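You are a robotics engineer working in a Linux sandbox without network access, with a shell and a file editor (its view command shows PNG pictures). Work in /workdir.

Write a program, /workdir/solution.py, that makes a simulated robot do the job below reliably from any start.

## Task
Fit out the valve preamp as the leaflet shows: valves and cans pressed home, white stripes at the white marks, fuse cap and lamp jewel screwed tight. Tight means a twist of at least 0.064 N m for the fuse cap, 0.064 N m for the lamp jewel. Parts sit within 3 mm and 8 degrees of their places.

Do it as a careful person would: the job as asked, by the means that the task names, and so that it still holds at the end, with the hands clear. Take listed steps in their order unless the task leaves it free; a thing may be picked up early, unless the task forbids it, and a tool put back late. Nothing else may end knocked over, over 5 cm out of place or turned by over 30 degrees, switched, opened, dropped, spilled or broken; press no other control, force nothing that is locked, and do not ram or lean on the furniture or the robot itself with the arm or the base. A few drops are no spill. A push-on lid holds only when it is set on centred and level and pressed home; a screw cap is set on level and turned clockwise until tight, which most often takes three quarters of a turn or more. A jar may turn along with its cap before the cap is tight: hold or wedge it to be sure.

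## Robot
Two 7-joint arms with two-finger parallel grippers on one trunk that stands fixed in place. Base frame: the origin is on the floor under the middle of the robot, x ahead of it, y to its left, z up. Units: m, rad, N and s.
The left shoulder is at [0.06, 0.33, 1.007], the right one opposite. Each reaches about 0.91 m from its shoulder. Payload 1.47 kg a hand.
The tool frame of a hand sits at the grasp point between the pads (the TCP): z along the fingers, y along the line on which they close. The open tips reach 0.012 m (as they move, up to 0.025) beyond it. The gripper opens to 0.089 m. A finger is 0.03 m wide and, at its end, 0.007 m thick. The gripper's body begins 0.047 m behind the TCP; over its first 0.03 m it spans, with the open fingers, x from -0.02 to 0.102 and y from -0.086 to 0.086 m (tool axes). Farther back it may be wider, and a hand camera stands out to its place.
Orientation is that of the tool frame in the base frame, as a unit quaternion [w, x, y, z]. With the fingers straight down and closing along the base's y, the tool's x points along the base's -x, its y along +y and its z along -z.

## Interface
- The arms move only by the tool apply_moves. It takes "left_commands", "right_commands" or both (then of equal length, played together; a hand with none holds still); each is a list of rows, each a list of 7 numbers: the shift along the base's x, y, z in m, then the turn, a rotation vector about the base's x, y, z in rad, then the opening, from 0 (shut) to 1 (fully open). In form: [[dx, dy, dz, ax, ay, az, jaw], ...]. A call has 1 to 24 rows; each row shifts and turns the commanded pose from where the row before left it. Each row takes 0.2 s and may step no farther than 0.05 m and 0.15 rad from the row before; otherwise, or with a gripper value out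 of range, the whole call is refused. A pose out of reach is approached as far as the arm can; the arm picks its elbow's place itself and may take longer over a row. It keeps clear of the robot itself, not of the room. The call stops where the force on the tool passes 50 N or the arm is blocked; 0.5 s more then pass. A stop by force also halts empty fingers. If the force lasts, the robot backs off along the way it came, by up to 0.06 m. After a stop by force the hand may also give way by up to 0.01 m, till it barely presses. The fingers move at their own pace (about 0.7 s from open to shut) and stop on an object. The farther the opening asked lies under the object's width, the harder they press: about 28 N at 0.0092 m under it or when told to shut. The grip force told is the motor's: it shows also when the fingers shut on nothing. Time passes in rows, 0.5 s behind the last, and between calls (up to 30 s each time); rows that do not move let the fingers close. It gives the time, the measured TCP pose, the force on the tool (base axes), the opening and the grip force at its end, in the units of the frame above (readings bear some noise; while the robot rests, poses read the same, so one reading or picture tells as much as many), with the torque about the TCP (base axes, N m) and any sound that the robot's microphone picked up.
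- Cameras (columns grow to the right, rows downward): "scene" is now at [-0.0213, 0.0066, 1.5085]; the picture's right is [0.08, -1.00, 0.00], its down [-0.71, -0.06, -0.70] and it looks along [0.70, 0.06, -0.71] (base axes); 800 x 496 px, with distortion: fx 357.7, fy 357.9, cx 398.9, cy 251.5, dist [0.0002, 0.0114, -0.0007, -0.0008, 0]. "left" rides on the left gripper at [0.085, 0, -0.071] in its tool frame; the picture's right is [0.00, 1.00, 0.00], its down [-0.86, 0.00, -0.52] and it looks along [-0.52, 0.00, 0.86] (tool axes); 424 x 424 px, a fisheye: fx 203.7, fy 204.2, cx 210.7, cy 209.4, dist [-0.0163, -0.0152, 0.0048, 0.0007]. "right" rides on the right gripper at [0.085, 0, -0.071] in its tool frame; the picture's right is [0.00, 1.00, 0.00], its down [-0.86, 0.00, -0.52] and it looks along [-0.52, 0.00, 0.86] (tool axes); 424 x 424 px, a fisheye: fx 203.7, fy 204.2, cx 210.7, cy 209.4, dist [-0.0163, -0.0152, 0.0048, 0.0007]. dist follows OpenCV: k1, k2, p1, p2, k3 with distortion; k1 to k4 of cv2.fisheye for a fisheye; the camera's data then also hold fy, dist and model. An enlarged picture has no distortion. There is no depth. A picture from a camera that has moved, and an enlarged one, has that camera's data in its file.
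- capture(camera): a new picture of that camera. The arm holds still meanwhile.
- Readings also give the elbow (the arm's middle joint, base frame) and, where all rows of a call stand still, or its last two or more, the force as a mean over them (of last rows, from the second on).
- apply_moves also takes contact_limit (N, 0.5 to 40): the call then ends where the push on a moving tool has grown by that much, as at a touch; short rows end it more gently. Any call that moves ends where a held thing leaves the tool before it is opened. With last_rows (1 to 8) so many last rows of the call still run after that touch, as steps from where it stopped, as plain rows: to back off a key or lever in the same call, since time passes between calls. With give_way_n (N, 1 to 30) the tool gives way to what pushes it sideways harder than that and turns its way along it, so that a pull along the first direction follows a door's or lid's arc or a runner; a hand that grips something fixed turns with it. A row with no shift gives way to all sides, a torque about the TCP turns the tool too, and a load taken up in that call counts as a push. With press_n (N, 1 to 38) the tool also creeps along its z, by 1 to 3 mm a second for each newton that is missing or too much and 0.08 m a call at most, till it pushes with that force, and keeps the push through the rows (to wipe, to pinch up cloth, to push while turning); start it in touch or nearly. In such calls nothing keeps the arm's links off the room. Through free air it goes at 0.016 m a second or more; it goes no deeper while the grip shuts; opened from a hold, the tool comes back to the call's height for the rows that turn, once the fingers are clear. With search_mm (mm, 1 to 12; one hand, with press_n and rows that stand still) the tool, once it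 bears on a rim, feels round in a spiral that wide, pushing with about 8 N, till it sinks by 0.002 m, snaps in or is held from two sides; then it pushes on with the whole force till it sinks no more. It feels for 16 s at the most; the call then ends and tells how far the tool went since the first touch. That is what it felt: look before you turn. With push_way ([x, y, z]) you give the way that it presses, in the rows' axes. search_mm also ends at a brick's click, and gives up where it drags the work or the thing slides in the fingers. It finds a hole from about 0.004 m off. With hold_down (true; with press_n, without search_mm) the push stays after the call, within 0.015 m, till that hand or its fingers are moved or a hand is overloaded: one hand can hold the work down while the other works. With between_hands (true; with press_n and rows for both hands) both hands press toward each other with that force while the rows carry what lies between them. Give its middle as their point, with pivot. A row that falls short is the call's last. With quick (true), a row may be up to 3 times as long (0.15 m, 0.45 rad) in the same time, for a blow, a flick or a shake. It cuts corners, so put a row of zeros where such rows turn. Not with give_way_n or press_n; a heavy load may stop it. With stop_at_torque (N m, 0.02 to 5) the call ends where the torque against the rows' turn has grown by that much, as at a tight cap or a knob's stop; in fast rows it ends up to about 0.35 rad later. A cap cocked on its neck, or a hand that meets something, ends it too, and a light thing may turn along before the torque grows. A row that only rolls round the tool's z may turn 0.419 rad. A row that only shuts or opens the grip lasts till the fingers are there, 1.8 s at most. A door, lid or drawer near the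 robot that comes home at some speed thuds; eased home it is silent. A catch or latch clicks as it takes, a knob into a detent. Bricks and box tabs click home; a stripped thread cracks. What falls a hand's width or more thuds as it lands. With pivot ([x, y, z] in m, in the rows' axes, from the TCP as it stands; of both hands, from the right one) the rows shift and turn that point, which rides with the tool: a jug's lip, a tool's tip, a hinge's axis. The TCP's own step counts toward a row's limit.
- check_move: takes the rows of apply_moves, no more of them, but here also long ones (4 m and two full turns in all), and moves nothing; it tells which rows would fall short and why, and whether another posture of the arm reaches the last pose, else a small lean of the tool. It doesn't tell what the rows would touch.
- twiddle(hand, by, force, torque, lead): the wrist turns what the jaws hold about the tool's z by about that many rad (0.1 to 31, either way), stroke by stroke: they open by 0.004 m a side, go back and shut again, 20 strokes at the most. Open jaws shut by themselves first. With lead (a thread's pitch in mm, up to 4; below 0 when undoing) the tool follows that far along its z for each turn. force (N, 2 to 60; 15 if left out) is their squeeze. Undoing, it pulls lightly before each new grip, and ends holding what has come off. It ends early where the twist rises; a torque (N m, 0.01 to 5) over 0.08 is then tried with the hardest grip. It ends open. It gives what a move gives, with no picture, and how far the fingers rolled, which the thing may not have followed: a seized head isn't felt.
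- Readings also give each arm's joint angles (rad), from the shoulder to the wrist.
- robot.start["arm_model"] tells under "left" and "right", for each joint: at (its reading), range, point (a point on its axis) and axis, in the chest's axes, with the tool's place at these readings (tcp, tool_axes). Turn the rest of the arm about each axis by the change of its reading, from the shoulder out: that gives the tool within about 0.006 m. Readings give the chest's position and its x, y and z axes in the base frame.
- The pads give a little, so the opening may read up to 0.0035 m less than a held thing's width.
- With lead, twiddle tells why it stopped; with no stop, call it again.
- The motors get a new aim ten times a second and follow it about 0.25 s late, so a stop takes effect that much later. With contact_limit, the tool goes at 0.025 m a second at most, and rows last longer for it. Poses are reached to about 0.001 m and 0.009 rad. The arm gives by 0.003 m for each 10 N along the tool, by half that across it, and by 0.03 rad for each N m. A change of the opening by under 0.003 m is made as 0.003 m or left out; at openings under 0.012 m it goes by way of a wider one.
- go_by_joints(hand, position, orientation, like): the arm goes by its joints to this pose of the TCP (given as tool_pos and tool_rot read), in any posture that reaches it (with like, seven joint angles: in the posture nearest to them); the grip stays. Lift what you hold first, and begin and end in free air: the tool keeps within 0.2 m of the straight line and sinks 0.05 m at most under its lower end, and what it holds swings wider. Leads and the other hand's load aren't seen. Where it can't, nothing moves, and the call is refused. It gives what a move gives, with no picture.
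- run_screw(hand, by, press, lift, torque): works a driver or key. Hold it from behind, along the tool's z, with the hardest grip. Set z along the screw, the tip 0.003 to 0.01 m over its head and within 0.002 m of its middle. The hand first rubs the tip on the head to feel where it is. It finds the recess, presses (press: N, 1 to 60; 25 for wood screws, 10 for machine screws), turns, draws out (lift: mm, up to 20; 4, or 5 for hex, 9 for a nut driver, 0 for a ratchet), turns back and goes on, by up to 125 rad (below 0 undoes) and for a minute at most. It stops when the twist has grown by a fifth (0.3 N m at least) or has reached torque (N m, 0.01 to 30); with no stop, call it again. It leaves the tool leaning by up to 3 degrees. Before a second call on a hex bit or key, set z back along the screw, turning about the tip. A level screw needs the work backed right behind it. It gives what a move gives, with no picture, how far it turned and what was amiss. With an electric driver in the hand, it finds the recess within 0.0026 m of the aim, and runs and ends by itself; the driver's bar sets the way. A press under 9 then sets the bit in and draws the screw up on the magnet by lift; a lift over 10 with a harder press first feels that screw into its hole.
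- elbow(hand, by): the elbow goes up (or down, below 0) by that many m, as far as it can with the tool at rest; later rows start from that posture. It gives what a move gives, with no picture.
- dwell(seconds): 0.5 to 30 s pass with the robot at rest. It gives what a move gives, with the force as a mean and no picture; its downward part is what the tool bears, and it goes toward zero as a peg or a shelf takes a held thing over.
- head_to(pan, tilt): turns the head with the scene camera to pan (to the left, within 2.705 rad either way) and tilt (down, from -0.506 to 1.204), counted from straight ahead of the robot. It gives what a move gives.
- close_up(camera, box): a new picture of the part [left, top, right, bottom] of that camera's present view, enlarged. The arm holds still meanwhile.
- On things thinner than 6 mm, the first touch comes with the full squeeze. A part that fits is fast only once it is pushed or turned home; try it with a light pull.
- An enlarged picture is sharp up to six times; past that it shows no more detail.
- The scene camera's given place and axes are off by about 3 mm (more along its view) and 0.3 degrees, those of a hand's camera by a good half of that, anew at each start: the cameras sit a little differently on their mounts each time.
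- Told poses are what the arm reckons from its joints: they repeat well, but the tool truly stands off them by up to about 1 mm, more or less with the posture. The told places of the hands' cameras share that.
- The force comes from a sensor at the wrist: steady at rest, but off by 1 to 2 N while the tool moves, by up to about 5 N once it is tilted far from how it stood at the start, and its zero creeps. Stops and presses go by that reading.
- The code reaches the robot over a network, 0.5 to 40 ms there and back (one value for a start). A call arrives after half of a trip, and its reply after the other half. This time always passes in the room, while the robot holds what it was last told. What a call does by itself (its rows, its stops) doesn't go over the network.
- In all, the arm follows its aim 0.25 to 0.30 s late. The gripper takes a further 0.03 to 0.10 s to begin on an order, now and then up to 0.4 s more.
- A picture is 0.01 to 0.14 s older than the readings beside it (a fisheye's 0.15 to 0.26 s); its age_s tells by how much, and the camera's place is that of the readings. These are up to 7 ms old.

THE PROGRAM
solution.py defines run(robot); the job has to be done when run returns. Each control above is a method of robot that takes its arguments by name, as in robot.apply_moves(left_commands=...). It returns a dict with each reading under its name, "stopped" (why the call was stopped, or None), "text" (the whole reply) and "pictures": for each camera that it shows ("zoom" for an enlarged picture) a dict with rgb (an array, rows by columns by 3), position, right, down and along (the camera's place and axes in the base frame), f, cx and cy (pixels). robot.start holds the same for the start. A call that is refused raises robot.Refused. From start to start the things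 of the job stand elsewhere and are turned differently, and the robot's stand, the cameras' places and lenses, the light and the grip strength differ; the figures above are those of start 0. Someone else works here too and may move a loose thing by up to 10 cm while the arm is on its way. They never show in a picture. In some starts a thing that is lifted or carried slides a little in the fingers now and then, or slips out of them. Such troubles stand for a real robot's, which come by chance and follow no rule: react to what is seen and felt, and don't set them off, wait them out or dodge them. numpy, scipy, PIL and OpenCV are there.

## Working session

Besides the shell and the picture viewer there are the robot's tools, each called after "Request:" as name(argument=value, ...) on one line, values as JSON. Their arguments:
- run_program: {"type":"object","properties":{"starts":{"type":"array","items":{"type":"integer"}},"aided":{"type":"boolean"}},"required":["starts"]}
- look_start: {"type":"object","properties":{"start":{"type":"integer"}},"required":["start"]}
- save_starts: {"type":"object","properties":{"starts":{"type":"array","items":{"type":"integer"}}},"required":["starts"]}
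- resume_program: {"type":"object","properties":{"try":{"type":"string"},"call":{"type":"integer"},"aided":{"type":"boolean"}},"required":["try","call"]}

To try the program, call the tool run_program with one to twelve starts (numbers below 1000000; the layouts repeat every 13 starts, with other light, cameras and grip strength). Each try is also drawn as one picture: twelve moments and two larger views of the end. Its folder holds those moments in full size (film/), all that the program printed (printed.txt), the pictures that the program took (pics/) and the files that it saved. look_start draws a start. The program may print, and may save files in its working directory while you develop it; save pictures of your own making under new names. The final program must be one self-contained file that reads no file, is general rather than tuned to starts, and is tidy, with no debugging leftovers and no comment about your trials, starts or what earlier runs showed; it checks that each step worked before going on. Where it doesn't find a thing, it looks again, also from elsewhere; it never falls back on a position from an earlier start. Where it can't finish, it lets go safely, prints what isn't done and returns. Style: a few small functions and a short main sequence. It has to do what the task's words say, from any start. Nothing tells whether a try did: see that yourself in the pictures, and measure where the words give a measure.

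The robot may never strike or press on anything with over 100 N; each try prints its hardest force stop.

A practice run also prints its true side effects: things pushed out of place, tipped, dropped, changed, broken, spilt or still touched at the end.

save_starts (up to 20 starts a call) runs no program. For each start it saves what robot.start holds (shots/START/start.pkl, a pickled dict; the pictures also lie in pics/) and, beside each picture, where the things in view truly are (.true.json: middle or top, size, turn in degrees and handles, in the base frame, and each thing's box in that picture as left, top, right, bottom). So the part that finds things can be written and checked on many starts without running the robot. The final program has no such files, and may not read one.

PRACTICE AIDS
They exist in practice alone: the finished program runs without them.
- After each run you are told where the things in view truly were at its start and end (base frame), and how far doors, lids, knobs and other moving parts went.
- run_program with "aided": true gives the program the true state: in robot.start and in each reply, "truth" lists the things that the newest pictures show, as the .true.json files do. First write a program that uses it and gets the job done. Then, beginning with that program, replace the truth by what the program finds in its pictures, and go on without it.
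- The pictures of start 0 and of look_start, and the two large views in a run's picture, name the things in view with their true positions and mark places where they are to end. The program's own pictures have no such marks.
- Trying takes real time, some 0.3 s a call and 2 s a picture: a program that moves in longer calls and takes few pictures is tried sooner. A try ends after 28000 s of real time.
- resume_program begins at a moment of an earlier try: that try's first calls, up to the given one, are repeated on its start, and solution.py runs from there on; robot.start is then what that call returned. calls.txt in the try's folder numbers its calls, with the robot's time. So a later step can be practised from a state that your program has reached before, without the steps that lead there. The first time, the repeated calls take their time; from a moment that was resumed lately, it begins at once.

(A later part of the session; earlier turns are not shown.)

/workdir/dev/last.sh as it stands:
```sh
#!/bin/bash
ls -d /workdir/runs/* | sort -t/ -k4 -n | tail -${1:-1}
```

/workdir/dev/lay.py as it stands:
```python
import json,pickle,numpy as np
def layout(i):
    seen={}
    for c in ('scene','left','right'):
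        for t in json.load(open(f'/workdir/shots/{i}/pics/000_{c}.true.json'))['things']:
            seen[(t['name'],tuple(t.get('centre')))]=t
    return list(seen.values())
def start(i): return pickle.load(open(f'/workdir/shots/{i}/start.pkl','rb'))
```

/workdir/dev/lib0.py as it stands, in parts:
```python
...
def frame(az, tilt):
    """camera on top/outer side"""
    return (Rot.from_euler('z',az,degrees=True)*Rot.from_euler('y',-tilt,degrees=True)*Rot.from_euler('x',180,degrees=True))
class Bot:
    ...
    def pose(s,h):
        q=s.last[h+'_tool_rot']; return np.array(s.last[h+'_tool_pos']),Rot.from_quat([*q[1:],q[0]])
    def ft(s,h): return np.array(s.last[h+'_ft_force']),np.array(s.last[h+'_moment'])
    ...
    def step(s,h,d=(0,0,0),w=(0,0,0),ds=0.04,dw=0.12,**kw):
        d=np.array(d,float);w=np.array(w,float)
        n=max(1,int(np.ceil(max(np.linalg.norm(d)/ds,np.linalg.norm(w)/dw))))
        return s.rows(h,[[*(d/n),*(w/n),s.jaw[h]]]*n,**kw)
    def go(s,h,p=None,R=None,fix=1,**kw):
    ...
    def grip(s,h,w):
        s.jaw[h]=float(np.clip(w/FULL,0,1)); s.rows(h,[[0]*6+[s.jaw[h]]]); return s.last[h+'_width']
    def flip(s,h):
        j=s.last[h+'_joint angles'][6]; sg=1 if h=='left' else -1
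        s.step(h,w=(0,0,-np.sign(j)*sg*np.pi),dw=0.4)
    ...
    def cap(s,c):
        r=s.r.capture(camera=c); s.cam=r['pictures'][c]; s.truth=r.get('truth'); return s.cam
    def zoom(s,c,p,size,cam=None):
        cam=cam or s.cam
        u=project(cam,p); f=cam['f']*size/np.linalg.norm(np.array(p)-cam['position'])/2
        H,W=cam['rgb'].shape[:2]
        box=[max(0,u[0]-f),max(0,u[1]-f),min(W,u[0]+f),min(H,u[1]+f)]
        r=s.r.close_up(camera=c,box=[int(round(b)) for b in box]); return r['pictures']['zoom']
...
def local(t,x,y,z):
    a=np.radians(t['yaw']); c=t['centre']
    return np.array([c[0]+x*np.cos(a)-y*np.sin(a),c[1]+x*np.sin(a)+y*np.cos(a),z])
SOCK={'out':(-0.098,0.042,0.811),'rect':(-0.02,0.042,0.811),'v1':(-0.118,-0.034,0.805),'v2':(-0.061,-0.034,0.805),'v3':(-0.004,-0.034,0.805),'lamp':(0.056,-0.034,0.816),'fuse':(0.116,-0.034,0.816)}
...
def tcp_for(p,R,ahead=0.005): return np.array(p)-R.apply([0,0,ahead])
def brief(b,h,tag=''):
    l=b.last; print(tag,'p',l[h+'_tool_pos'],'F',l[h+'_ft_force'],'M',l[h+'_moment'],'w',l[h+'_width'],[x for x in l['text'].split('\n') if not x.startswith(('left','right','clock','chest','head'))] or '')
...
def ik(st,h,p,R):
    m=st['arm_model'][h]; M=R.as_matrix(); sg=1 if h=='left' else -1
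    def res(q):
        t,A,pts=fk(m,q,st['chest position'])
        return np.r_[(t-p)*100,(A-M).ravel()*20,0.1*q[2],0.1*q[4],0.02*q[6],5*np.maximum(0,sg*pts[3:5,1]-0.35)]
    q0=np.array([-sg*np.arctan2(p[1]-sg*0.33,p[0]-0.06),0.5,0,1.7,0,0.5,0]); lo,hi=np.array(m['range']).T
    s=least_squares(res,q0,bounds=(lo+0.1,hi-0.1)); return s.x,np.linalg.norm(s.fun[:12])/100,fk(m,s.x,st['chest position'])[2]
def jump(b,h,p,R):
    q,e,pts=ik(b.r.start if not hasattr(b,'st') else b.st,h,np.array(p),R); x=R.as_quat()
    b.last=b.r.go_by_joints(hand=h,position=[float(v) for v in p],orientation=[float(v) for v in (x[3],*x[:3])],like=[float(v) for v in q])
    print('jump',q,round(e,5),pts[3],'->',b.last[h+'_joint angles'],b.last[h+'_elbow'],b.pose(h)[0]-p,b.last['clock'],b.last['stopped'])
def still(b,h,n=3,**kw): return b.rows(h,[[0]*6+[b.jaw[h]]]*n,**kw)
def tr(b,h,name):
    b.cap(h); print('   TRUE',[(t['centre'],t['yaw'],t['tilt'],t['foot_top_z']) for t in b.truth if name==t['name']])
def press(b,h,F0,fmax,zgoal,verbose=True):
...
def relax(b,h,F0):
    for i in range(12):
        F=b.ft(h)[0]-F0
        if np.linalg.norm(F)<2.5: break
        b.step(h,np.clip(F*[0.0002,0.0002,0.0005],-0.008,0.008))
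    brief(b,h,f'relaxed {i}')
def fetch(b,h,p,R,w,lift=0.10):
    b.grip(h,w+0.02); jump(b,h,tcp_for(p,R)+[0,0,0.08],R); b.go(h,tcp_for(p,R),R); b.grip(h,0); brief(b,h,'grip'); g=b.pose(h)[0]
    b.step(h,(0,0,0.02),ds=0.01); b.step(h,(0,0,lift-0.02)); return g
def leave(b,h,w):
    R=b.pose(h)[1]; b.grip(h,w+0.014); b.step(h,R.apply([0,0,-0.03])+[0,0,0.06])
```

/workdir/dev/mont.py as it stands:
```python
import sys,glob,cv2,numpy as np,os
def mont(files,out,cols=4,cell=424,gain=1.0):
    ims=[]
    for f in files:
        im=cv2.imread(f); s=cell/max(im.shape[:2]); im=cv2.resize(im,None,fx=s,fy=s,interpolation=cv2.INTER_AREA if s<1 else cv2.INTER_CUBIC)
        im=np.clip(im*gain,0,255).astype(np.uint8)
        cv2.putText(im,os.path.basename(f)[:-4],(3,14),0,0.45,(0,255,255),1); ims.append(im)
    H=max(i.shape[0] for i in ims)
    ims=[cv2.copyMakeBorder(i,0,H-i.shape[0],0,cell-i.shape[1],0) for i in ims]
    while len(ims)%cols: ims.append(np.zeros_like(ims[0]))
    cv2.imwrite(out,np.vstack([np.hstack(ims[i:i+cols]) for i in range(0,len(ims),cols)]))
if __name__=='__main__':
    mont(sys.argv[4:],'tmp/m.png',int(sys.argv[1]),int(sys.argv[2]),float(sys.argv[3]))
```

```bash
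cd /workdir; d=$(dev/last.sh); grep -v '^  fix' $d/printed.txt | sed 's/^jump.*->/jump/' | cut -c1-200 | head -95
```

```text
jump [0.075, 0.691, 0.017, 1.272, -0.012, 1.18, -0.635] [0.287, 0.312, 1.199] [ 0.0001 -0.0001 -0.0001] 5.4 None
grip p [0.7068, 0.2737, 0.8079] F [-0.6, 0.1, 1.7] M [0.01, 0.03, 0.0] w 0.0288 
down p [0.7062, 0.2741, 0.8079] F [-0.3, 0.5, 1.3] M [-0.06, 0.03, 0.0] w 0.0288 
   TRUE [([0.707, 0.275, 0.789], -72.0, 0, [0.746, 0.832])]
jump [0.283, 0.412, -0.206, 2.098, -0.054, -0.056, 0.182] [0.2208, 0.2939, 1.255] [ 0.0003  0.0001 -0.0002] 19.8 None
grip p [0.7029, 0.2742, 0.8045] F [0.2, -0.1, -0.1] M [-0.02, 0.0, -0.01] w 0.0316 
   TRUE [([0.706, 0.275, 0.889], -72.0, 0, [0.846, 0.932])]
jump [0.337, 1.012, 0.003, 0.969, -0.038, 0.464, 0.052] [0.321, 0.238, 1.1178] [ 0.0006  0.0004 -0.0003] 26.9 None
   TRUE [([0.853, 0.052, 0.855], -90.0, 0, [0.812, 0.898])]
  pr [0. 0.] 10.3 p [0.8498, 0.0521, 0.8681] F [0.3, 0.1, -0.4] M [-0.01, 0.03, -0.04] w 0.0316 
  pr [0. 0.] 9.7 p [0.8495, 0.0524, 0.8675] F [-0.1, 0.2, -0.2] M [-0.01, -0.01, -0.03] w 0.0316 
  pr [0. 0.] 8.5 p [0.8498, 0.0525, 0.8663] F [-0.5, 0.2, 2.1] M [0.01, 0.0, -0.02] w 0.0316 
  pr [0. 0.] 8.0 p [0.8498, 0.0525, 0.8658] F [-1.0, 0.6, 3.7] M [0.02, 0.07, -0.02] w 0.0316 
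  pr [-0.105  0.07 ] 7.7 p [0.8497, 0.0524, 0.8655] F [-2.0, 0.7, 5.1] M [0.04, 0.08, -0.01] w 0.0316 
  pr [-0.2975  0.1487] 7.2 p [0.8492, 0.0526, 0.865] F [-0.3, -0.2, 6.5] M [-0.03, 0.0, -0.03] w 0.0316 
  pr [-0.3412  0.1487] 3.6 p [0.8493, 0.0527, 0.8614] F [-0.3, 0.1, 6.1] M [-0.07, -0.01, -0.05] w 0.0316 
  pr [-0.385  0.175] 3.5 p [0.8491, 0.0528, 0.8613] F [0.7, -0.1, 7.7] M [-0.05, -0.02, -0.05] w 0.0316 
  pr [-0.3412  0.1837] 3.3 p [0.849, 0.0528, 0.8611] F [-0.5, 0.4, 10.1] M [-0.01, 0.01, -0.03] w 0.0316 
  pr [-0.4025  0.2362] 2.8 p [0.849, 0.0528, 0.8606] F [-1.2, -0.2, 12.6] M [-0.03, 0.06, -0.03] w 0.0316 
  pr [-0.525   0.2362] 2.5 p [0.8487, 0.0529, 0.8603] F [-0.5, -0.3, 14.5] M [-0.01, 0.02, -0.03] w 0.0316 
  pr [-0.5862  0.2275] 2.2 p [0.8484, 0.0529, 0.86] F [0.2, -0.2, 15.5] M [-0.03, -0.05, -0.01] w 0.0316 
  pr [-0.5862  0.2275] 1.8 p [0.8484, 0.0529, 0.8596] F [-1.0, 0.4, 18.1] M [-0.01, 0.01, -0.02] w 0.0316 
  pr [-0.6912  0.28  ] 1.2 p [0.8478, 0.0532, 0.859] F [0.4, -0.5, 20.0] M [-0.06, -0.05, -0.04] w 0.0316 
  pr [-0.6737  0.2537] -2.5 p [0.8478, 0.053, 0.8553] F [1.3, -1.1, 19.8] M [0.04, -0.07, 0.03] w 0.0316 ['heard: snap']
relaxed 7 p [0.8489, 0.0528, 0.8556] F [0.2, -0.9, 1.4] M [-0.05, -0.1, 0.02] w 0.0316 
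   TRUE [([0.852, 0.052, 0.84], -90.0, 0, [0.797, 0.883])]
jump [-0.016, 0.768, -0.009, 1.115, 0.009, 1.251, 0.159] [0.3011, 0.3339, 1.181] [0.0001 0.0004 0.0009] 51.0 None
grip p [0.7287, 0.3434, 0.8179] F [0.1, 0.4, -0.1] M [-0.07, 0.01, -0.01] w 0.0431 
down p [0.7287, 0.3431, 0.8177] F [-0.1, -0.1, -0.1] M [0.0, 0.03, -0.01] w 0.0431 
   TRUE [([0.727, 0.344, 0.799], -72.0, 0, [0.746, 0.852])]
jump [-0.047, 0.431, 0.03, 2.021, 0.007, -0.01, -0.035] [0.2299, 0.3371, 1.251] [-0.0003 -0.0003  0.0001] 64.3 None
grip p [0.7249, 0.3436, 0.8166] F [0.3, 0.1, 0.0] M [-0.01, 0.03, -0.01] w 0.0428 
   TRUE [([0.727, 0.344, 0.899], -72.0, 0, [0.846, 0.952])]
jump [0.206, 0.888, 0.056, 1.166, 0.016, 0.393, -0.098] [0.314, 0.2741, 1.151] [ 0.0001  0.0004 -0.    ] 71.8 None
   TRUE [([0.852, 0.129, 0.865], -90.0, 1, [0.812, 0.918])]
  pr [0. 0.] 13.2 p [0.8502, 0.1299, 0.88] F [0.3, 0.4, -0.3] M [-0.04, 0.04, -0.05] w 0.0428 
  pr [0. 0.] 12.7 p [0.8503, 0.1301, 0.8795] F [0.3, 0.6, -0.1] M [-0.06, 0.04, -0.07] w 0.0428 
  pr [0. 0.] 11.7 p [0.8505, 0.1302, 0.8785] F [-0.4, 0.6, 2.2] M [0.01, 0.04, -0.04] w 0.0428 
  pr [0. 0.] 11.2 p [0.8505, 0.1302, 0.878] F [-0.7, 0.6, 3.5] M [0.0, 0.02, -0.04] w 0.0428 
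  pr [-0.0612  0.0262] 10.5 p [0.8508, 0.1303, 0.8773] F [-1.5, 0.9, 5.3] M [0.0, 0.07, -0.05] w 0.0428 
  pr [-0.1925  0.0788] 10.0 p [0.8506, 0.1303, 0.8768] F [-0.3, 0.5, 6.1] M [0.02, 0.01, -0.02] w 0.0428 
  pr [-0.2187  0.0963] 6.3 p [0.8505, 0.1306, 0.8731] F [-0.5, -0.1, 6.5] M [-0.04, -0.03, -0.01] w 0.0428 
  pr [-0.2625  0.0613] 6.3 p [0.8505, 0.1306, 0.8731] F [-1.5, 0.2, 8.2] M [-0.07, 0.02, -0.03] w 0.0428 
  pr [-0.3937  0.0525] 5.9 p [0.8503, 0.1306, 0.8727] F [-0.3, 0.3, 10.5] M [-0.06, 0.01, -0.05] w 0.0428 
  pr [-0.42    0.0525] 5.6 p [0.8504, 0.1303, 0.8724] F [-1.3, 0.5, 13.1] M [-0.03, 0.08, -0.04] w 0.0428 
  pr [-0.5338  0.07  ] 5.3 p [0.8501, 0.1303, 0.8721] F [-0.4, 0.6, 14.7] M [-0.04, 0.03, -0.05] w 0.0428 
  pr [-0.5687  0.0963] 4.7 p [0.8497, 0.1303, 0.8715] F [0.0, 0.6, 16.5] M [-0.04, -0.01, -0.03] w 0.0428 
  pr [-0.5687  0.1225] 4.3 p [0.8497, 0.1303, 0.8711] F [-1.0, 0.9, 19.2] M [-0.01, 0.08, -0.05] w 0.0428 
  pr [-0.6562  0.175 ] 0.8 p [0.8497, 0.1308, 0.8676] F [1.8, 0.0, 17.8] M [-0.04, -0.02, -0.05] w 0.0428 ['heard: snap']
relaxed 6 p [0.85, 0.1309, 0.8677] F [1.1, 0.2, 0.8] M [0.04, -0.03, -0.02] w 0.0428 
   TRUE [([0.852, 0.13, 0.85], -90.0, 1, [0.797, 0.904])]
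jump [-0.195, 0.271, 0.267, 2.225, 0.22, 0.141, -0.408] [0.1872, 0.3411, 1.276] [ 0.0006 -0.0009 -0.0001] 97.0 None
grip p [0.6412, 0.2937, 0.7941] F [0.1, 0.1, 0.0] M [-0.02, 0.0, -0.01] w 0.0208 
   TRUE [([0.643, 0.293, 0.881], -107.0, 0, [0.852, 0.91]), ([0.664, 0.362, 0.782], -107.0, 0, [0.753, 0.811]), ([0.606, 0.379, 0.782], -107.0, 0, [0.753, 0.811])]
jump [0.552, 0.838, -0.185, 1.187, -0.168, 0.667, 0.597] [0.2801, 0.206, 1.1651] [ 0.0003  0.0003 -0.0006] 105.4 None
  pr [0. 0.] 8.3 p [0.7742, 0.036, 0.8476] F [-0.3, -0.4, 0.2] M [0.0, -0.01, -0.04] w 0.0208 
  pr [0. 0.] 7.4 p [0.7744, 0.0369, 0.8467] F [-0.7, 1.5, 1.7] M [-0.03, 0.0, -0.05] w 0.0208 
  pr [0. 0.] 6.3 p [0.7745, 0.0368, 0.8456] F [-0.8, 1.7, 3.2] M [-0.03, 0.04, -0.05] w 0.0208 
  pr [-0.0962  0.1137] 5.8 p [0.7743, 0.0369, 0.8451] F [0.6, 1.2, 4.2] M [0.0, 0.02, -0.03] w 0.0208 
  pr [-0.07    0.1837] 5.7 p [0.7742, 0.0368, 0.845] F [-0.7, 1.9, 6.9] M [0.0, 0.07, -0.03] w 0.0208 
  pr [-0.1575  0.315 ] 5.2 p [0.7741, 0.0369, 0.8445] F [-2.2, 1.6, 9.6] M [0.0, 0.05, -0.03] w 0.0208 
  pr [-0.3762  0.42  ] 4.8 p [0.774, 0.0373, 0.8441] F [-0.3, 0.9, 11.8] M [-0.02, 0.04, -0.06] w 0.0208 
  pr [-0.4287  0.4637] 3.8 p [0.7741, 0.037, 0.8431] F [-1.6, 0.8, 13.2] M [0.01, 0.03, -0.03] w 0.0208 
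  pr [-0.595   0.4987] 3.4 p [0.7739, 0.0371, 0.8427] F [-1.0, 0.3, 14.9] M [-0.03, 0.0, -0.03] w 0.0208 
  pr [-0.7087  0.49  ] 3.0 p [0.7736, 0.0373, 0.8423] F [-0.8, 1.0, 17.3] M [-0.06, 0.01, -0.05] w 0.0208 
  pr [-0.805   0.5425] -0.4 p [0.7738, 0.037, 0.8389] F [4.2, -1.6, 16.1] M [-0.06, -0.07, -0.05] w 0.0208 ['heard: snap']
relaxed 5 p [0.7747, 0.0368, 0.8386] F [1.5, -0.9, 1.5] M [-0.07, -0.06, -0.06] w 0.0208 
   TRUE [([0.777, 0.037, 0.827], -91.0, 0, [0.798, 0.856]), ([0.664, 0.362, 0.782], -107.0, 0, [0.753, 0.811]), ([0.606, 0.379, 0.782], -107.0, 0, [0.753, 0.811])]
jump [0.251, 0.326, -0.307, 2.145, -0.183, 0.178, 0.431] [0.201, 0.31, 1.2679] [-0.0003  0.0001 -0.0003] 125.6 None
grip p [0.6617, 0.3604, 0.7945] F [1.3, 0.5, 1.9] M [-0.03, 0.02, -0.03] w 0.0208 
   TRUE [([0.777, 0.037, 0.827], -91.0, 0, [0.798, 0.856]), ([0.663, 0.361, 0.881], -107.0, 1, [0.852, 0.91]), ([0.606, 0.379, 0.782], -107.0, 0, [0.753, 0.811])]
jump [0.471, 0.74, -0.164, 1.358, -0.166, 0.569, 0.527] [0.2739, 0.2309, 1.1892] [-0.0002  0.001  -0.0003] 133.4 None
  pr [0. 0.] 8.2 p [0.7752, 0.0933, 0.8475] F [-0.9, 1.5, 1.7] M [-0.05, 0.1, -0.06] w 0.0208 
  pr [0. 0.] 6.7 p [0.7756, 0.0934, 0.846] F [-1.9, 1.5, 3.4] M [0.02, 0.08, -0.03] w 0.0205 
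  pr [-0.1925  0.0962] 6.2 p [0.7753, 0.0934, 0.8455] F [-0.4, 0.8, 4.4] M [0.0, 0.02, -0.02] w 0.0205 
  pr [-0.2537  0.1313] 5.8 p [0.7753, 0.0935, 0.8451] F [-1.3, 1.4, 7.1] M [-0.02, 0.14, -0.04] w 0.0205 
  pr [-0.3937  0.2187] 5.4 p [0.7751, 0.0937, 0.8447] F [-1.3, 1.9, 9.5] M [-0.02, 0.09, -0.04] w 0.0205 
  pr [-0.5337  0.35  ] 5.0 p [0.7749, 0.0939, 0.8443] F [0.4, 0.6, 11.5] M [-0.02, 0.01, -0.02] w 0.0205 
  pr [-0.525   0.3675] 3.8 p [0.775, 0.0938, 0.8431] F [-0.3, 1.1, 13.8] M [-0.04, 0.12, -0.03] w 0.0205 
  pr [-0.5775  0.4287] 3.3 p [0.7749, 0.0938, 0.8426] F [-2.1, 1.0, 16.1] M [-0.04, 0.08, -0.04] w 0.0205 
  pr [-0.7875  0.4812] 3.0 p [0.7746, 0.094, 0.8423] F [1.1, 0.1, 17.0] M [-0.1, -0.01, -0.05] w 0.0205 
  pr [-0.7175  0.455 ] -0.4 p [0.7746, 0.0939, 0.8389] F [2.6, -0.5, 15.8] M [-0.03, -0.05, -0.06] w 0.0205 ['heard: snap']
relaxed 7 p [0.7757, 0.0936, 0.8389] F [1.7, -1.2, 0.0] M [-0.11, -0.08, -0.06] w 0.0205 
   TRUE [([0.777, 0.037, 0.827], -91.0, 0, [0.798, 0.856]), ([0.778, 0.094, 0.827], -121.0, 1, [0.798, 0.856]), ([0.606, 0.379, 0.782], -107.0, 0, [0.753, 0.811])]
jump [0.185, 0.216, -0.346, 2.187, 0.925, 0.532, -1.506] [0.1722, 0.3269, 1.283] [ 0.0011 -0.0059  0.0007] 157.9 None
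  stopped: stopped in row 2 (left hand): the arm was blocked (hand on something outside); the commanded pose is now the measured one
grip p [0.608, 0.3722, 0.8634] F [0.0, 0.2, -0.1] M [-0.02, -0.01, -0.03] w 0.0 ['the left wrist leant on something, up to 7 N', 'stops so far: 1']
  stopped: stopped in row 2 (left hand): the arm was blocked; the commanded pose is now the measured one
  stopped: stopped in row 2 (left hand): the arm was blocked; the commanded pose is now the measured one
   TRUE [([0.777, 0.037, 0.827], -91.0, 0, [0.798, 0.856]), ([0.778, 0.094, 0.827], -121.0, 1, [0.798, 0.856]), ([0.606, 0.379, 0.782], -107.0, 0, [0.753, 0.811])]
jump [0.396, 0.677, -0.164, 1.466, -0.122, 0.508, 0.422] [0.27, 0.251, 1.2029] [-0.0002 -0.0003 -0.0003] 164.7 None
  pr [0. 0.] 8.2 p [0.7764, 0.1505, 0.8475] F [0.3, 0.3, 0.2] M [-0.02, 0.03, -0.03] w 0.0 ['stops so far: 3']
  pr [0. 0.] 5.8 p [0.7765, 0.1507, 0.8451] F [0.7, 0.7, 0.1] M [-0.08, 0.07, -0.06] w 0.0 ['stops so far: 3']
  pr [0. 0.] 3.4 p [0.7766, 0.1504, 0.8427] F [0.6, 0.6, 0.0] M [-0.08, 0.05, -0.05] w 0.0 ['stops so far: 3']
  pr [0. 0.] 1.4 p [0.7767, 0.1504, 0.8407] F [0.5, 0.3, -0.1] M [-0.03, 0.04, -0.03] w 0.0 ['stops so far: 3']
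```

```bash
cd /workdir; tail -4 runs/009_start1/calls.txt; python3 - <<'EOF'
import sys; sys.path.insert(0,'dev')
from lay import *
s=start(1); open('dev/st1.py','w').write('ST='+repr({k:s[k] for k in ('arm_model','chest position')})+'\n')
EOF
cat > dev/e6.py <<'EOF'
def run(robot):
    b=Bot(robot); b.st=ST; print(list(robot.start))
    amp={'centre':[0.811,0.032,0.797],'yaw':-91}
    h='left'
    p=np.array([0.606,0.379,0.79])
    fetch(b,h,p,frame(5,30),0.021)
    s=local(amp,*SOCK['v1']); R=frame(-15,30); q=tcp_for(s+[0,0,0.79-0.753],R)
    jump(b,h,q+[0,0,0.06],R); b.go(h,q+[0,0,0.003],R); still(b,h); F0=b.ft(h)[0]
    press(b,h,F0,28,q[2]-0.007,False); relax(b,h,F0); leave(b,h,0.021); tr(b,h,'small valve')
    jump(b,h,[0.35,0.28,1.1],frame(0,0))
    h='right'; b.flip(h)
    for xy,key,tl in (((0.693,-0.159),'v1',48),((0.623,-0.22),'v2',38),((0.648,-0.093),'v3',30)):
        p=np.array([*xy,0.785]); 
        fetch(b,h,p,frame(20,tl),0.03,0.15); b.cap(h); b.zoom(h,b.pose(h)[0],0.08)
        s=local(amp,*SOCK[key][:2],0.796); R=frame(28,tl); q=tcp_for(s+[0,0,0.045],R)
        jump(b,h,q+[0,0,0.085],R); b.go(h,q+[0,0,0.065],R); still(b,h); F0=b.ft(h)[0]
        b.step(h,(0,0,-0.05),ds=0.005,contact_limit=3); brief(b,h,'touch')
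        press(b,h,F0,28,q[2]); relax(b,h,F0); leave(b,h,0.03); tr(b,h,'shield can')
    jump(b,h,[0.5,-0.1,1.0],frame(20,30))
    b.cap('scene'); b.zoom('scene',amp['centre'],0.3)
EOF
cat dev/lib0.py dev/st1.py dev/e6.py > solution.py
```

```text
205 193.3 s capture
206 195.5 s go_by_joints
207 195.5 s capture
208 195.6 s close_up
```

Request:
resume_program(try="runs/009_start1", call=207, aided=true)

```text
start 1: the program ran to its end; ended at 345 s after 157 calls; force stops 0; side effects: none; picture: runs/010_start1/film.png
truly, at the start (base frame, m): valve preamp middle [0.811, 0.031, 0.797], turned -91.0 degrees; output valve middle [0.728, 0.343, 0.799], turned -52.0 degrees; rectifier valve middle [0.707, 0.274, 0.789], turned -157.0 degrees; small valve middle [0.644, 0.293, 0.782], turned -107.0 degrees; small valve middle [0.664, 0.362, 0.782], turned -107.0 degrees; small valve middle [0.607, 0.379, 0.782], turned -107.0 degrees; shield can middle [0.693, -0.159, 0.772], turned -103.0 degrees; shield can middle [0.623, -0.22, 0.772], turned -111.0 degrees; shield can middle [0.648, -0.093, 0.772], turned -101.0 degrees; fuse cap middle [0.693, -0.229, 0.753], turned -115.0 degrees; lamp jewel middle [0.551, -0.168, 0.752], turned -108.0 degrees; door lever middle [0.339, 0.522, 1.021], turned to -0.0 degrees (shut 0.0, open 40.0); short block middle [0.567, -0.572, 0.755], turned -92.0 degrees; short block middle [0.569, -0.5, 0.755], turned -88.0 degrees; short block middle [0.566, -0.644, 0.755], turned -94.0 degrees; valve holder middle [0.658, 0.326, 0.75], turned -107.0 degrees
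truly, at the end (base frame, m): valve preamp middle [0.81, 0.031, 0.797], turned -91.0 degrees; fuse middle [0.586, 0.31, 0.761], turned -107.0 degrees; output valve middle [0.852, 0.13, 0.85], turned -90.0 degrees; rectifier valve middle [0.852, 0.052, 0.84], turned -90.0 degrees; small valve middle [0.777, 0.037, 0.827], turned -91.0 degrees; small valve middle [0.778, 0.094, 0.827], turned -121.0 degrees; small valve middle [0.778, 0.151, 0.827], turned -127.0 degrees; shield can middle [0.778, 0.151, 0.828], turned -95.0 degrees; shield can middle [0.777, 0.094, 0.828], turned -104.0 degrees; shield can middle [0.777, 0.037, 0.828], turned -93.0 degrees; fuse cap middle [0.693, -0.229, 0.753], turned -115.0 degrees; lamp jewel middle [0.551, -0.168, 0.752], turned -108.0 degrees; door lever middle [0.339, 0.522, 1.021], turned to -0.0 degrees (shut 0.0, open 40.0); tall block middle [0.569, -0.284, 0.78], turned -94.0 degrees; tall block middle [0.647, -0.285, 0.78], turned -86.0 degrees; extra tall block middle [0.727, -0.278, 0.792], turned -94.0 degrees
truly, parts that move: door lever turns from 0 (shut) to 40 (open) degrees: -0 at the start, -0 to -0 on the way, -0 at the end; door turns from 0 (shut) to 100 (open) degrees: 0 at the start, 0 to 0 on the way, 0 at the end
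 0.4672  0.9172  0.0069  0.9831  0.0059  0.7179 -0.0223] 0.0 [ 0.296  -0.2106  1.1435] -> [0.459, 0.92, 0.024, 0.981, -0.016, 0.717, -0.01] [0.2969, -0.212, 1.143] [0.0004 0.0006 0.0001] 318.0 None
  fix [-0.      0.0008 -0.0005] [0.0008 0.0001 0.0015]
touch p [0.7749, 0.0358, 0.8598] F [0.1, 0.4, 0.3] M [-0.06, 0.03, 0.0] w 0.0304 ['stops so far: 3']
  pr [0. 0.] 11.9 p [0.7746, 0.0357, 0.8572] F [0.3, 0.2, 0.3] M [-0.05, 0.05, 0.01] w 0.0304 ['stops so far: 3']
  pr [0. 0.] 10.8 p [0.7747, 0.0357, 0.8561] F [0.2, 0.3, 0.1] M [-0.04, 0.03, 0.01] w 0.0304 ['stops so far: 3']
  pr [0. 0.] 8.0 p [0.7746, 0.0358, 0.8533] F [0.4, 0.2, 0.3] M [-0.04, 0.06, 0.01] w 0.0304 ['stops so far: 3']
  pr [0. 0.] 6.2 p [0.7746, 0.0357, 0.8515] F [0.3, 0.2, 0.3] M [-0.03, 0.05, 0.01] w 0.0304 ['stops so far: 3']
  pr [0. 0.] 3.7 p [0.7746, 0.0359, 0.849] F [0.1, 0.5, 0.3] M [-0.07, 0.06, 0.0] w 0.0304 ['stops so far: 3']
  pr [0. 0.] 2.6 p [0.7743, 0.0358, 0.8479] F [0.0, 0.3, 0.3] M [-0.04, 0.07, 0.01] w 0.0304 ['stops so far: 3']
  pr [0. 0.] 1.8 p [0.7745, 0.0359, 0.8471] F [-0.7, 0.2, 2.2] M [-0.06, 0.05, 0.0] w 0.0304 ['stops so far: 3']
  pr [0. 0.] 1.7 p [0.7745, 0.0359, 0.847] F [-1.1, -0.5, 4.2] M [-0.04, 0.09, 0.03] w 0.0304 ['stops so far: 3']
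  pr [-0.1138 -0.0612] 1.7 p [0.7745, 0.036, 0.847] F [-2.3, -0.8, 6.0] M [-0.09, 0.11, 0.01] w 0.0304 ['stops so far: 3']
  pr [-0.3325 -0.1488] 1.6 p [0.7743, 0.0359, 0.8469] F [-1.8, -0.4, 8.2] M [-0.06, 0.13, 0.02] w 0.0304 ['stops so far: 3']
  pr [-0.5075 -0.2013] 1.6 p [0.774, 0.0358, 0.8469] F [-1.0, -0.1, 10.6] M [-0.07, 0.09, 0.01] w 0.0304 ['stops so far: 3']
  pr [-0.6125 -0.2275] 1.4 p [0.7738, 0.0356, 0.8467] F [-0.5, -0.3, 12.7] M [-0.07, 0.07, 0.01] w 0.0304 ['stops so far: 3']
  pr [-0.6737 -0.2712] 1.3 p [0.7738, 0.0356, 0.8466] F [-2.1, -1.2, 15.3] M [-0.08, 0.13, 0.02] w 0.0304 ['stops so far: 3']
  pr [-0.875  -0.3937] 0.4 p [0.7733, 0.0355, 0.8457] F [1.4, 1.0, 16.3] M [-0.1, 0.09, 0.02] w 0.0304 ['heard: snap', 'stops so far: 3']
relaxed 7 p [0.7735, 0.0358, 0.8458] F [0.4, 0.7, 1.5] M [-0.09, -0.12, -0.19] w 0.0304 ['stops so far: 3']
   TRUE [([0.778, 0.151, 0.828], -95.0, 0, [0.796, 0.86]), ([0.777, 0.094, 0.828], -104.0, 0, [0.796, 0.86]), ([0.777, 0.037, 0.828], -93.0, 0, [0.796, 0.86])]
jump [ 0.4258 -0.241   0.0692  2.4044 -0.1291  0.4624  0.2486] 0.0 [ 0.0412 -0.3346  1.304 ] -> [0.415, -0.239, 0.079, 2.403, -0.12, 0.464, 0.243] [0.0409, -0.3342, 1.3042] [ 0.      0.0002 -0.0002] 345.0 None
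```

```bash
cd /workdir; d=$(dev/last.sh); grep -v '^  fix' $d/printed.txt | sed 's/^jump.*->/jump/; s/ M \[[^]]*\]//; s/.stops so far: 3.//; s/^  pr \[[^]]*\]/ pr/' | cut -c1-200 | head -75;  python3 dev/mont.py 4 424 1.3 $(ls $d/pics/*.png | tail -n 12 )
```

```text
['stopped', 'text', 'clock', 'left_tool_pos', 'left_tool_rot', 'left_ft_force', 'left_moment', 'left_width', 'left_finger_force', 'left_joint angles', 'left_elbow', 'right_tool_pos', 'right_tool_rot',
jump [0.094, 0.162, -0.166, 2.375, 0.138, 0.086, -0.108] [0.159, 0.329, 1.288] [ 0.0002  0.     -0.0003] 198.7 None
grip p [0.603, 0.3787, 0.7946] F [0.4, 0.7, 0.1] w 0.0208 []
jump [0.236, 0.66, 0.009, 1.492, 0.017, 0.469, -0.035] [0.2751, 0.278, 1.206] [-0.      0.0008 -0.0001] 206.1 None
relaxed 8 p [0.7754, 0.1515, 0.8386] F [1.6, 0.2, 1.2] w 0.0208 []
   TRUE [([0.777, 0.037, 0.827], -91.0, 0, [0.798, 0.856]), ([0.778, 0.094, 0.827], -121.0, 1, [0.798, 0.856]), ([0.778, 0.151, 0.827], -127.0, 1, [0.798, 0.856])]
jump [0.185, -0.623, -0.01, 2.213, -0.005, 1.541, 0.176] [-0.0659, 0.3541, 1.2759] [-0.0003 -0.0001  0.0005] 228.3 None
jump [0.054, 0.504, 0.187, 2.142, -0.115, -0.328, -0.045] [0.2459, -0.3101, 1.2389] [ 0.0002 -0.0001 -0.    ] 234.2 None
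grip p [0.6895, -0.1601, 0.7882] F [0.1, 0.4, 0.4] w 0.0301 []
jump [0.628, 1.073, -0.065, 0.895, -0.124, 0.346, 0.234] [0.2911, -0.167, 1.1009] [ 0.0004  0.0001 -0.0003] 241.6 None
touch p [0.7761, 0.1494, 0.8592] F [0.0, 0.5, 0.5] w 0.0301 []
 pr 12.8 p [0.7762, 0.1492, 0.8571] F [0.2, 0.4, 0.4] w 0.0301 []
 pr 10.7 p [0.7764, 0.1494, 0.855] F [0.2, 0.4, 0.5] w 0.0301 []
 pr 8.8 p [0.7763, 0.1495, 0.8531] F [0.1, 0.4, 0.4] w 0.0301 []
 pr 7.2 p [0.7759, 0.149, 0.8515] F [0.1, 0.5, 0.5] w 0.0301 []
 pr 6.8 p [0.7755, 0.1491, 0.8511] F [-1.1, -0.4, 2.9] w 0.0301 []
 pr 2.4 p [0.7746, 0.1495, 0.8467] F [-1.4, 0.4, 0.6] w 0.0301 []
 pr 1.2 p [0.7746, 0.1493, 0.8455] F [-0.4, 0.4, 0.4] w 0.0301 []
 pr 1.1 p [0.7745, 0.1494, 0.8454] F [-0.4, 0.1, 3.0] w 0.0301 []
 pr 1.1 p [0.7746, 0.1494, 0.8454] F [-1.4, -0.7, 4.8] w 0.0301 []
 pr 1.0 p [0.7745, 0.1494, 0.8453] F [-2.2, -0.5, 7.2] w 0.0301 []
 pr 0.9 p [0.7743, 0.1493, 0.8452] F [-1.3, -0.3, 9.2] w 0.0301 []
 pr 0.7 p [0.7742, 0.1493, 0.845] F [-0.8, -0.4, 11.1] w 0.0301 []
 pr 0.5 p [0.7739, 0.149, 0.8448] F [0.3, 0.6, 13.1] w 0.0301 []
 pr 0.4 p [0.7737, 0.1489, 0.8447] F [-0.5, 0.0, 15.4] w 0.0301 []
 pr -0.0 p [0.7736, 0.1491, 0.8443] F [1.2, 0.7, 17.4] w 0.0301 ['heard: snap', ]
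relaxed 7 p [0.7743, 0.1493, 0.8441] F [0.7, 0.0, 1.9] w 0.0301 []
   TRUE [([0.778, 0.151, 0.828], -95.0, 0, [0.796, 0.86]), ([0.623, -0.22, 0.772], -111.0, 0, [0.74, 0.804]), ([0.648, -0.093, 0.772], -101.0, 0, [0.74, 0.804])]
jump [-0.389, 0.297, 0.55, 2.374, -0.073, -0.136, -0.183] [0.1892, -0.3529, 1.2741] [-0.0002 -0.0002  0.0001] 269.5 None
grip p [0.6202, -0.2218, 0.79] F [0.6, 0.3, 4.6] w 0.0295 []
jump [0.548, 0.97, -0.021, 0.969, -0.028, 0.539, 0.072] [0.2921, -0.189, 1.129] [ 0.0004 -0.0003  0.0006] 277.2 None
touch p [0.7754, 0.0924, 0.8585] F [0.2, 0.1, 0.3] w 0.0295 []
 pr 12.6 p [0.7754, 0.0924, 0.8575] F [0.2, 0.2, 0.4] w 0.0295 []
 pr 10.1 p [0.7753, 0.0924, 0.855] F [0.1, 0.4, 0.2] w 0.0295 []
 pr 8.5 p [0.7753, 0.0925, 0.8534] F [0.1, 0.2, 0.3] w 0.0295 []
 pr 8.0 p [0.7749, 0.092, 0.8529] F [-1.1, 0.6, 2.7] w 0.0295 []
 pr 2.2 p [0.7736, 0.0921, 0.8471] F [-1.4, 0.4, 2.8] w 0.0295 []
 pr 2.4 p [0.774, 0.0923, 0.8473] F [-2.4, 0.4, 0.9] w 0.0295 []
 pr 2.2 p [0.7738, 0.0923, 0.8471] F [-1.4, 0.4, 2.9] w 0.0295 []
 pr 2.1 p [0.7738, 0.0923, 0.847] F [-2.4, -0.2, 5.0] w 0.0295 []
 pr 2.1 p [0.7736, 0.0923, 0.847] F [-2.1, -0.5, 7.2] w 0.0295 []
 pr 2.0 p [0.7733, 0.0921, 0.8469] F [-0.4, 0.7, 8.7] w 0.0295 []
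 pr 1.9 p [0.7733, 0.092, 0.8468] F [-1.9, -0.1, 11.5] w 0.0295 []
 pr 1.6 p [0.7729, 0.0917, 0.8465] F [0.5, 0.6, 13.3] w 0.0295 []
 pr 1.5 p [0.7728, 0.0917, 0.8464] F [-0.8, -0.4, 16.0] w 0.0295 []
 pr 0.9 p [0.7725, 0.0918, 0.8458] F [1.5, 0.5, 16.3] w 0.0295 ['heard: snap', ]
relaxed 11 p [0.7736, 0.0925, 0.8459] F [-0.9, -1.6, 0.0] w 0.0295 []
   TRUE [([0.778, 0.151, 0.828], -95.0, 0, [0.796, 0.86]), ([0.777, 0.094, 0.828], -104.0, 0, [0.796, 0.86]), ([0.648, -0.093, 0.772], -101.0, 0, [0.74, 0.804])]
jump [0.435, 0.4, -0.051, 2.04, -0.016, 0.182, 0.059] [0.2081, -0.2638, 1.257] [-0.0005  0.0006 -0.0002] 308.7 None
grip p [0.6451, -0.0942, 0.7896] F [0.1, 0.2, 0.7] w 0.0304 []
jump [0.459, 0.92, 0.024, 0.981, -0.016, 0.717, -0.01] [0.2969, -0.212, 1.143] [0.0004 0.0006 0.0001] 318.0 None
touch p [0.7749, 0.0358, 0.8598] F [0.1, 0.4, 0.3] w 0.0304 []
 pr 11.9 p [0.7746, 0.0357, 0.8572] F [0.3, 0.2, 0.3] w 0.0304 []
 pr 10.8 p [0.7747, 0.0357, 0.8561] F [0.2, 0.3, 0.1] w 0.0304 []
 pr 8.0 p [0.7746, 0.0358, 0.8533] F [0.4, 0.2, 0.3] w 0.0304 []
 pr 6.2 p [0.7746, 0.0357, 0.8515] F [0.3, 0.2, 0.3] w 0.0304 []
 pr 3.7 p [0.7746, 0.0359, 0.849] F [0.1, 0.5, 0.3] w 0.0304 []
 pr 2.6 p [0.7743, 0.0358, 0.8479] F [0.0, 0.3, 0.3] w 0.0304 []
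 pr 1.8 p [0.7745, 0.0359, 0.8471] F [-0.7, 0.2, 2.2] w 0.0304 []
 pr 1.7 p [0.7745, 0.0359, 0.847] F [-1.1, -0.5, 4.2] w 0.0304 []
 pr 1.7 p [0.7745, 0.036, 0.847] F [-2.3, -0.8, 6.0] w 0.0304 []
 pr 1.6 p [0.7743, 0.0359, 0.8469] F [-1.8, -0.4, 8.2] w 0.0304 []
 pr 1.6 p [0.774, 0.0358, 0.8469] F [-1.0, -0.1, 10.6] w 0.0304 []
 pr 1.4 p [0.7738, 0.0356, 0.8467] F [-0.5, -0.3, 12.7] w 0.0304 []
 pr 1.3 p [0.7738, 0.0356, 0.8466] F [-2.1, -1.2, 15.3] w 0.0304 []
 pr 0.4 p [0.7733, 0.0355, 0.8457] F [1.4, 1.0, 16.3] w 0.0304 ['heard: snap', ]
relaxed 7 p [0.7735, 0.0358, 0.8458] F [0.4, 0.7, 1.5] w 0.0304 []
   TRUE [([0.778, 0.151, 0.828], -95.0, 0, [0.796, 0.86]), ([0.777, 0.094, 0.828], -104.0, 0, [0.796, 0.86]), ([0.777, 0.037, 0.828], -93.0, 0, [0.796, 0.86])]
jump [0.415, -0.239, 0.079, 2.403, -0.12, 0.464, 0.243] [0.0409, -0.3342, 1.3042] [ 0.      0.0002 -0.0002] 345.0 None
```

```bash
cd /workdir; tail -3 runs/010_start1/calls.txt; cat > dev/e7.py <<'EOF'
def run(robot):
    b=Bot(robot); b.st=ST
    amp={'centre':[0.8105,0.032,0.797],'yaw':-91}
    h='right'
    R=frame(48,35); p=np.array([0.586,0.31,0.791])
    jump(b,'left',[0.25,0.30,1.25],frame(0,0))
    b.grip(h,0.025); jump(b,h,p+[-0.03,-0.03,0.07],R); b.cap(h); b.zoom(h,p-[0,0,0.02],0.06)
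    off=-R.apply([-0.015,0,0.025]); off[2]=0
    b.go(h,p+off,R); b.grip(h,0); brief(b,h,'grip'); b.step(h,(0,0,0.025),ds=0.01); b.step(h,(0,0,0.12)); b.cap(h); b.zoom(h,b.pose(h)[0],0.05); tr(b,h,'fuse')
    R=frame(15,35); off=-R.apply([-0.015,0,0.025]); off[2]=0
    s=local(amp,*SOCK['fuse']); q=s+off+[0,0,0.791-0.745]
    jump(b,h,q+[-0.05,0,0.06],R); b.cap(h); b.zoom(h,s,0.05); b.zoom(h,local(amp,*SOCK['lamp']),0.05); b.go(h,q+[0,0,0.004],R);  tr(b,h,'fuse');b.cap('scene'); b.zoom('scene',s,0.15); still(b,h); F0=b.ft(h)[0]
    press(b,h,F0,5,q[2]); tr(b,h,'fuse'); relax(b,h,F0); leave(b,h,0.006); tr(b,h,'fuse'); b.zoom(h,s,0.05)
    R=frame(-10,30); p=np.array([0.551,-0.168,0.772]); b.grip(h,0.04)
    jump(b,h,p+[-0.03,0,0.08],R); b.cap(h); b.zoom(h,p-[0,0,0.02],0.06); b.go(h,p,R); b.grip(h,0); brief(b,h,'grip'); b.step(h,(0,0,0.14)); b.cap(h); b.zoom(h,b.pose(h)[0],0.05)
    R=frame(50,30); s=local(amp,*SOCK['lamp']); q=s+[0,0,0.032]
    jump(b,h,q+[0,0,0.04],R); b.go(h,q+[0,0,0.002],R); still(b,h); F0=b.ft(h)[0]
    press(b,h,F0,5,q[2]); tr(b,h,'lamp jewel'); b.cap('scene'); b.zoom('scene',s,0.15)
EOF
cat dev/lib0.py dev/st1.py dev/e7.py > solution.py
cat > dev/p.sh <<'EOF'
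#!/bin/bash
d=$(/workdir/dev/last.sh); grep -v '^  fix' $d/printed.txt | sed "s/^jump.*->/jump/; s/.stops so far: [0-9]*.//; s/^  pr \[[^]]*\]/ pr/; s/\[\]$//" | cut -c1-${1:-200}
EOF
chmod +x dev/p.sh
```

```text
362 345.0 s go_by_joints
363 345.0 s capture
364 345.1 s close_up
```

Request:
resume_program(try="runs/010_start1", call=363, aided=true)

```text
start 1: the program ran to its end; ended at 391 s after 59 calls; force stops 1, the hardest at 50 N; side effects: va jewel is still touched; picture: runs/011_start1/film.png
truly, at the start (base frame, m): valve preamp middle [0.811, 0.031, 0.797], turned -91.0 degrees; output valve middle [0.728, 0.343, 0.799], turned -52.0 degrees; rectifier valve middle [0.707, 0.274, 0.789], turned -157.0 degrees; small valve middle [0.644, 0.293, 0.782], turned -107.0 degrees; small valve middle [0.664, 0.362, 0.782], turned -107.0 degrees; small valve middle [0.607, 0.379, 0.782], turned -107.0 degrees; shield can middle [0.693, -0.159, 0.772], turned -103.0 degrees; shield can middle [0.623, -0.22, 0.772], turned -111.0 degrees; shield can middle [0.648, -0.093, 0.772], turned -101.0 degrees; fuse cap middle [0.693, -0.229, 0.753], turned -115.0 degrees; lamp jewel middle [0.551, -0.168, 0.752], turned -108.0 degrees; door lever middle [0.339, 0.522, 1.021], turned to -0.0 degrees (shut 0.0, open 40.0); short block middle [0.567, -0.572, 0.755], turned -92.0 degrees; short block middle [0.569, -0.5, 0.755], turned -88.0 degrees; short block middle [0.566, -0.644, 0.755], turned -94.0 degrees; valve holder middle [0.658, 0.326, 0.75], turned -107.0 degrees
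truly, at the end (base frame, m): valve preamp middle [0.81, 0.031, 0.797], turned -91.0 degrees; fuse middle [0.76, -0.117, 0.799], turned 70.0 degrees; output valve middle [0.852, 0.13, 0.85], turned -90.0 degrees; rectifier valve middle [0.852, 0.052, 0.84], turned -90.0 degrees; small valve middle [0.777, 0.037, 0.827], turned -91.0 degrees; small valve middle [0.778, 0.094, 0.827], turned -121.0 degrees; small valve middle [0.778, 0.151, 0.827], turned -127.0 degrees; shield can middle [0.778, 0.151, 0.828], turned -94.0 degrees; shield can middle [0.777, 0.094, 0.828], turned -104.0 degrees; shield can middle [0.777, 0.037, 0.828], turned -93.0 degrees; fuse cap middle [0.693, -0.229, 0.753], turned -115.0 degrees; lamp jewel middle [0.776, -0.024, 0.816], turned -50.0 degrees; preamp leaflet middle [1.029, -0.008, 0.873], turned -94.0 degrees; extra tall block middle [0.727, -0.278, 0.792], turned -94.0 degrees; tall block middle [0.648, -0.285, 0.78], turned -87.0 degrees; door lever middle [0.339, 0.522, 1.021], turned to -0.0 degrees (shut 0.0, open 40.0)
truly, parts that move: door lever turns from 0 (shut) to 40 (open) degrees: -0 at the start, -0 to -0 on the way, -0 at the end; door turns from 0 (shut) to 100 (open) degrees: 0 at the start, 0 to 0 on the way, 0 at the end
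at 50 N']
  pr [0. 0.] -2.3 p [0.7727, -0.0838, 0.8597] F [0.1, 0.1, 0.4] M [-0.02, 0.03, 0.01] w 0.0065 ['stops so far: 4, the hardest at 50 N']
  pr [0. 0.] -3.5 p [0.7729, -0.0836, 0.8585] F [-0.5, -0.1, 3.1] M [-0.03, 0.05, 0.0] w 0.0065 ['stops so far: 4, the hardest at 50 N']
  pr [0. 0.] -3.5 p [0.7732, -0.0835, 0.8585] F [-1.3, -0.4, 5.1] M [-0.05, 0.07, 0.0] w 0.0065 ['stops so far: 4, the hardest at 50 N']
  pr [-0.1225 -0.035 ] -3.6 p [0.7731, -0.0835, 0.8584] F [-1.9, -0.8, 7.9] M [-0.07, 0.05, 0.0] w 0.0065 ['stops so far: 4, the hardest at 50 N']
   TRUE [([0.779, -0.082, 0.83], -140.0, 1, [0.814, 0.846])]
relaxed 2 p [0.7717, -0.0838, 0.8585] F [0.8, 0.3, 2.1] M [-0.02, 0.01, 0.0] w 0.0065 ['stops so far: 4, the hardest at 50 N']
   TRUE [([0.76, -0.117, 0.799], 70.0, 90, [0.795, 0.803])]
jump [ 0.4644  0.0788 -0.1316  2.445  -1.0082  0.2805  1.4437] 2e-05 [ 0.1301 -0.3027  1.295 ] -> [0.478, 0.08, -0.148, 2.445, -1.016, 0.274, 1.447] [0.1299, -0.3019, 1.2952] [ 0.0003 -0.0003 -0.0004] 374.4 None
  fix [-0.0002 -0.0003  0.0001] [0.0014 0.0003 0.0062]
grip p [0.5507, -0.1681, 0.7715] F [0.0, -0.1, 0.2] M [0.01, 0.01, 0.01] w 0.0208 ['stops so far: 4, the hardest at 50 N']
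jump [ 0.2301  0.8951  0.2056  1.1374  0.168   0.6732 -0.6578] 0.0 [ 0.3114 -0.2602  1.1501] -> [0.222, 0.894, 0.218, 1.145, 0.162, 0.663, -0.656] [0.3121, -0.2617, 1.1509] [ 0.0002 -0.     -0.0002] 382.3 None
  fix [-0.0011  0.0002 -0.0044] [0.0016 0.0013 0.0033]
  pr [0. 0.] -4.4 p [0.7751, -0.0235, 0.8436] F [0.5, 0.2, 0.1] M [-0.05, 0.05, 0.03] w 0.0208 ['stops so far: 4, the hardest at 50 N']
  pr [0. 0.] -6.7 p [0.7753, -0.0236, 0.8413] F [0.5, 0.2, 0.2] M [-0.05, 0.06, 0.03] w 0.0208 ['stops so far: 4, the hardest at 50 N']
  pr [0. 0.] -8.8 p [0.775, -0.0235, 0.8392] F [0.4, 0.3, 0.3] M [-0.07, 0.06, 0.03] w 0.0208 ['stops so far: 4, the hardest at 50 N']
  pr [0. 0.] -10.1 p [0.7753, -0.0236, 0.8379] F [2.8, 0.8, 1.5] M [-0.04, -0.01, 0.05] w 0.0208 ['stops so far: 4, the hardest at 50 N']
  pr [0. 0.] -11.5 p [0.7751, -0.0238, 0.8365] F [5.3, 2.3, 0.6] M [0.04, -0.21, 0.02] w 0.0208 ['stops so far: 4, the hardest at 50 N']
  pr [0. 0.] -12.8 p [0.7755, -0.0237, 0.8352] F [-0.5, -1.3, 4.3] M [-0.12, 0.01, 0.03] w 0.0205 ['stops so far: 4, the hardest at 50 N']
  pr [-0.0788 -0.14  ] -12.8 p [0.7755, -0.0237, 0.8352] F [-2.6, -2.3, 7.6] M [-0.14, 0.1, 0.04] w 0.0205 ['stops so far: 4, the hardest at 50 N']
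   TRUE [([0.776, -0.024, 0.816], -50.0, 0, [0.804, 0.829])]
```

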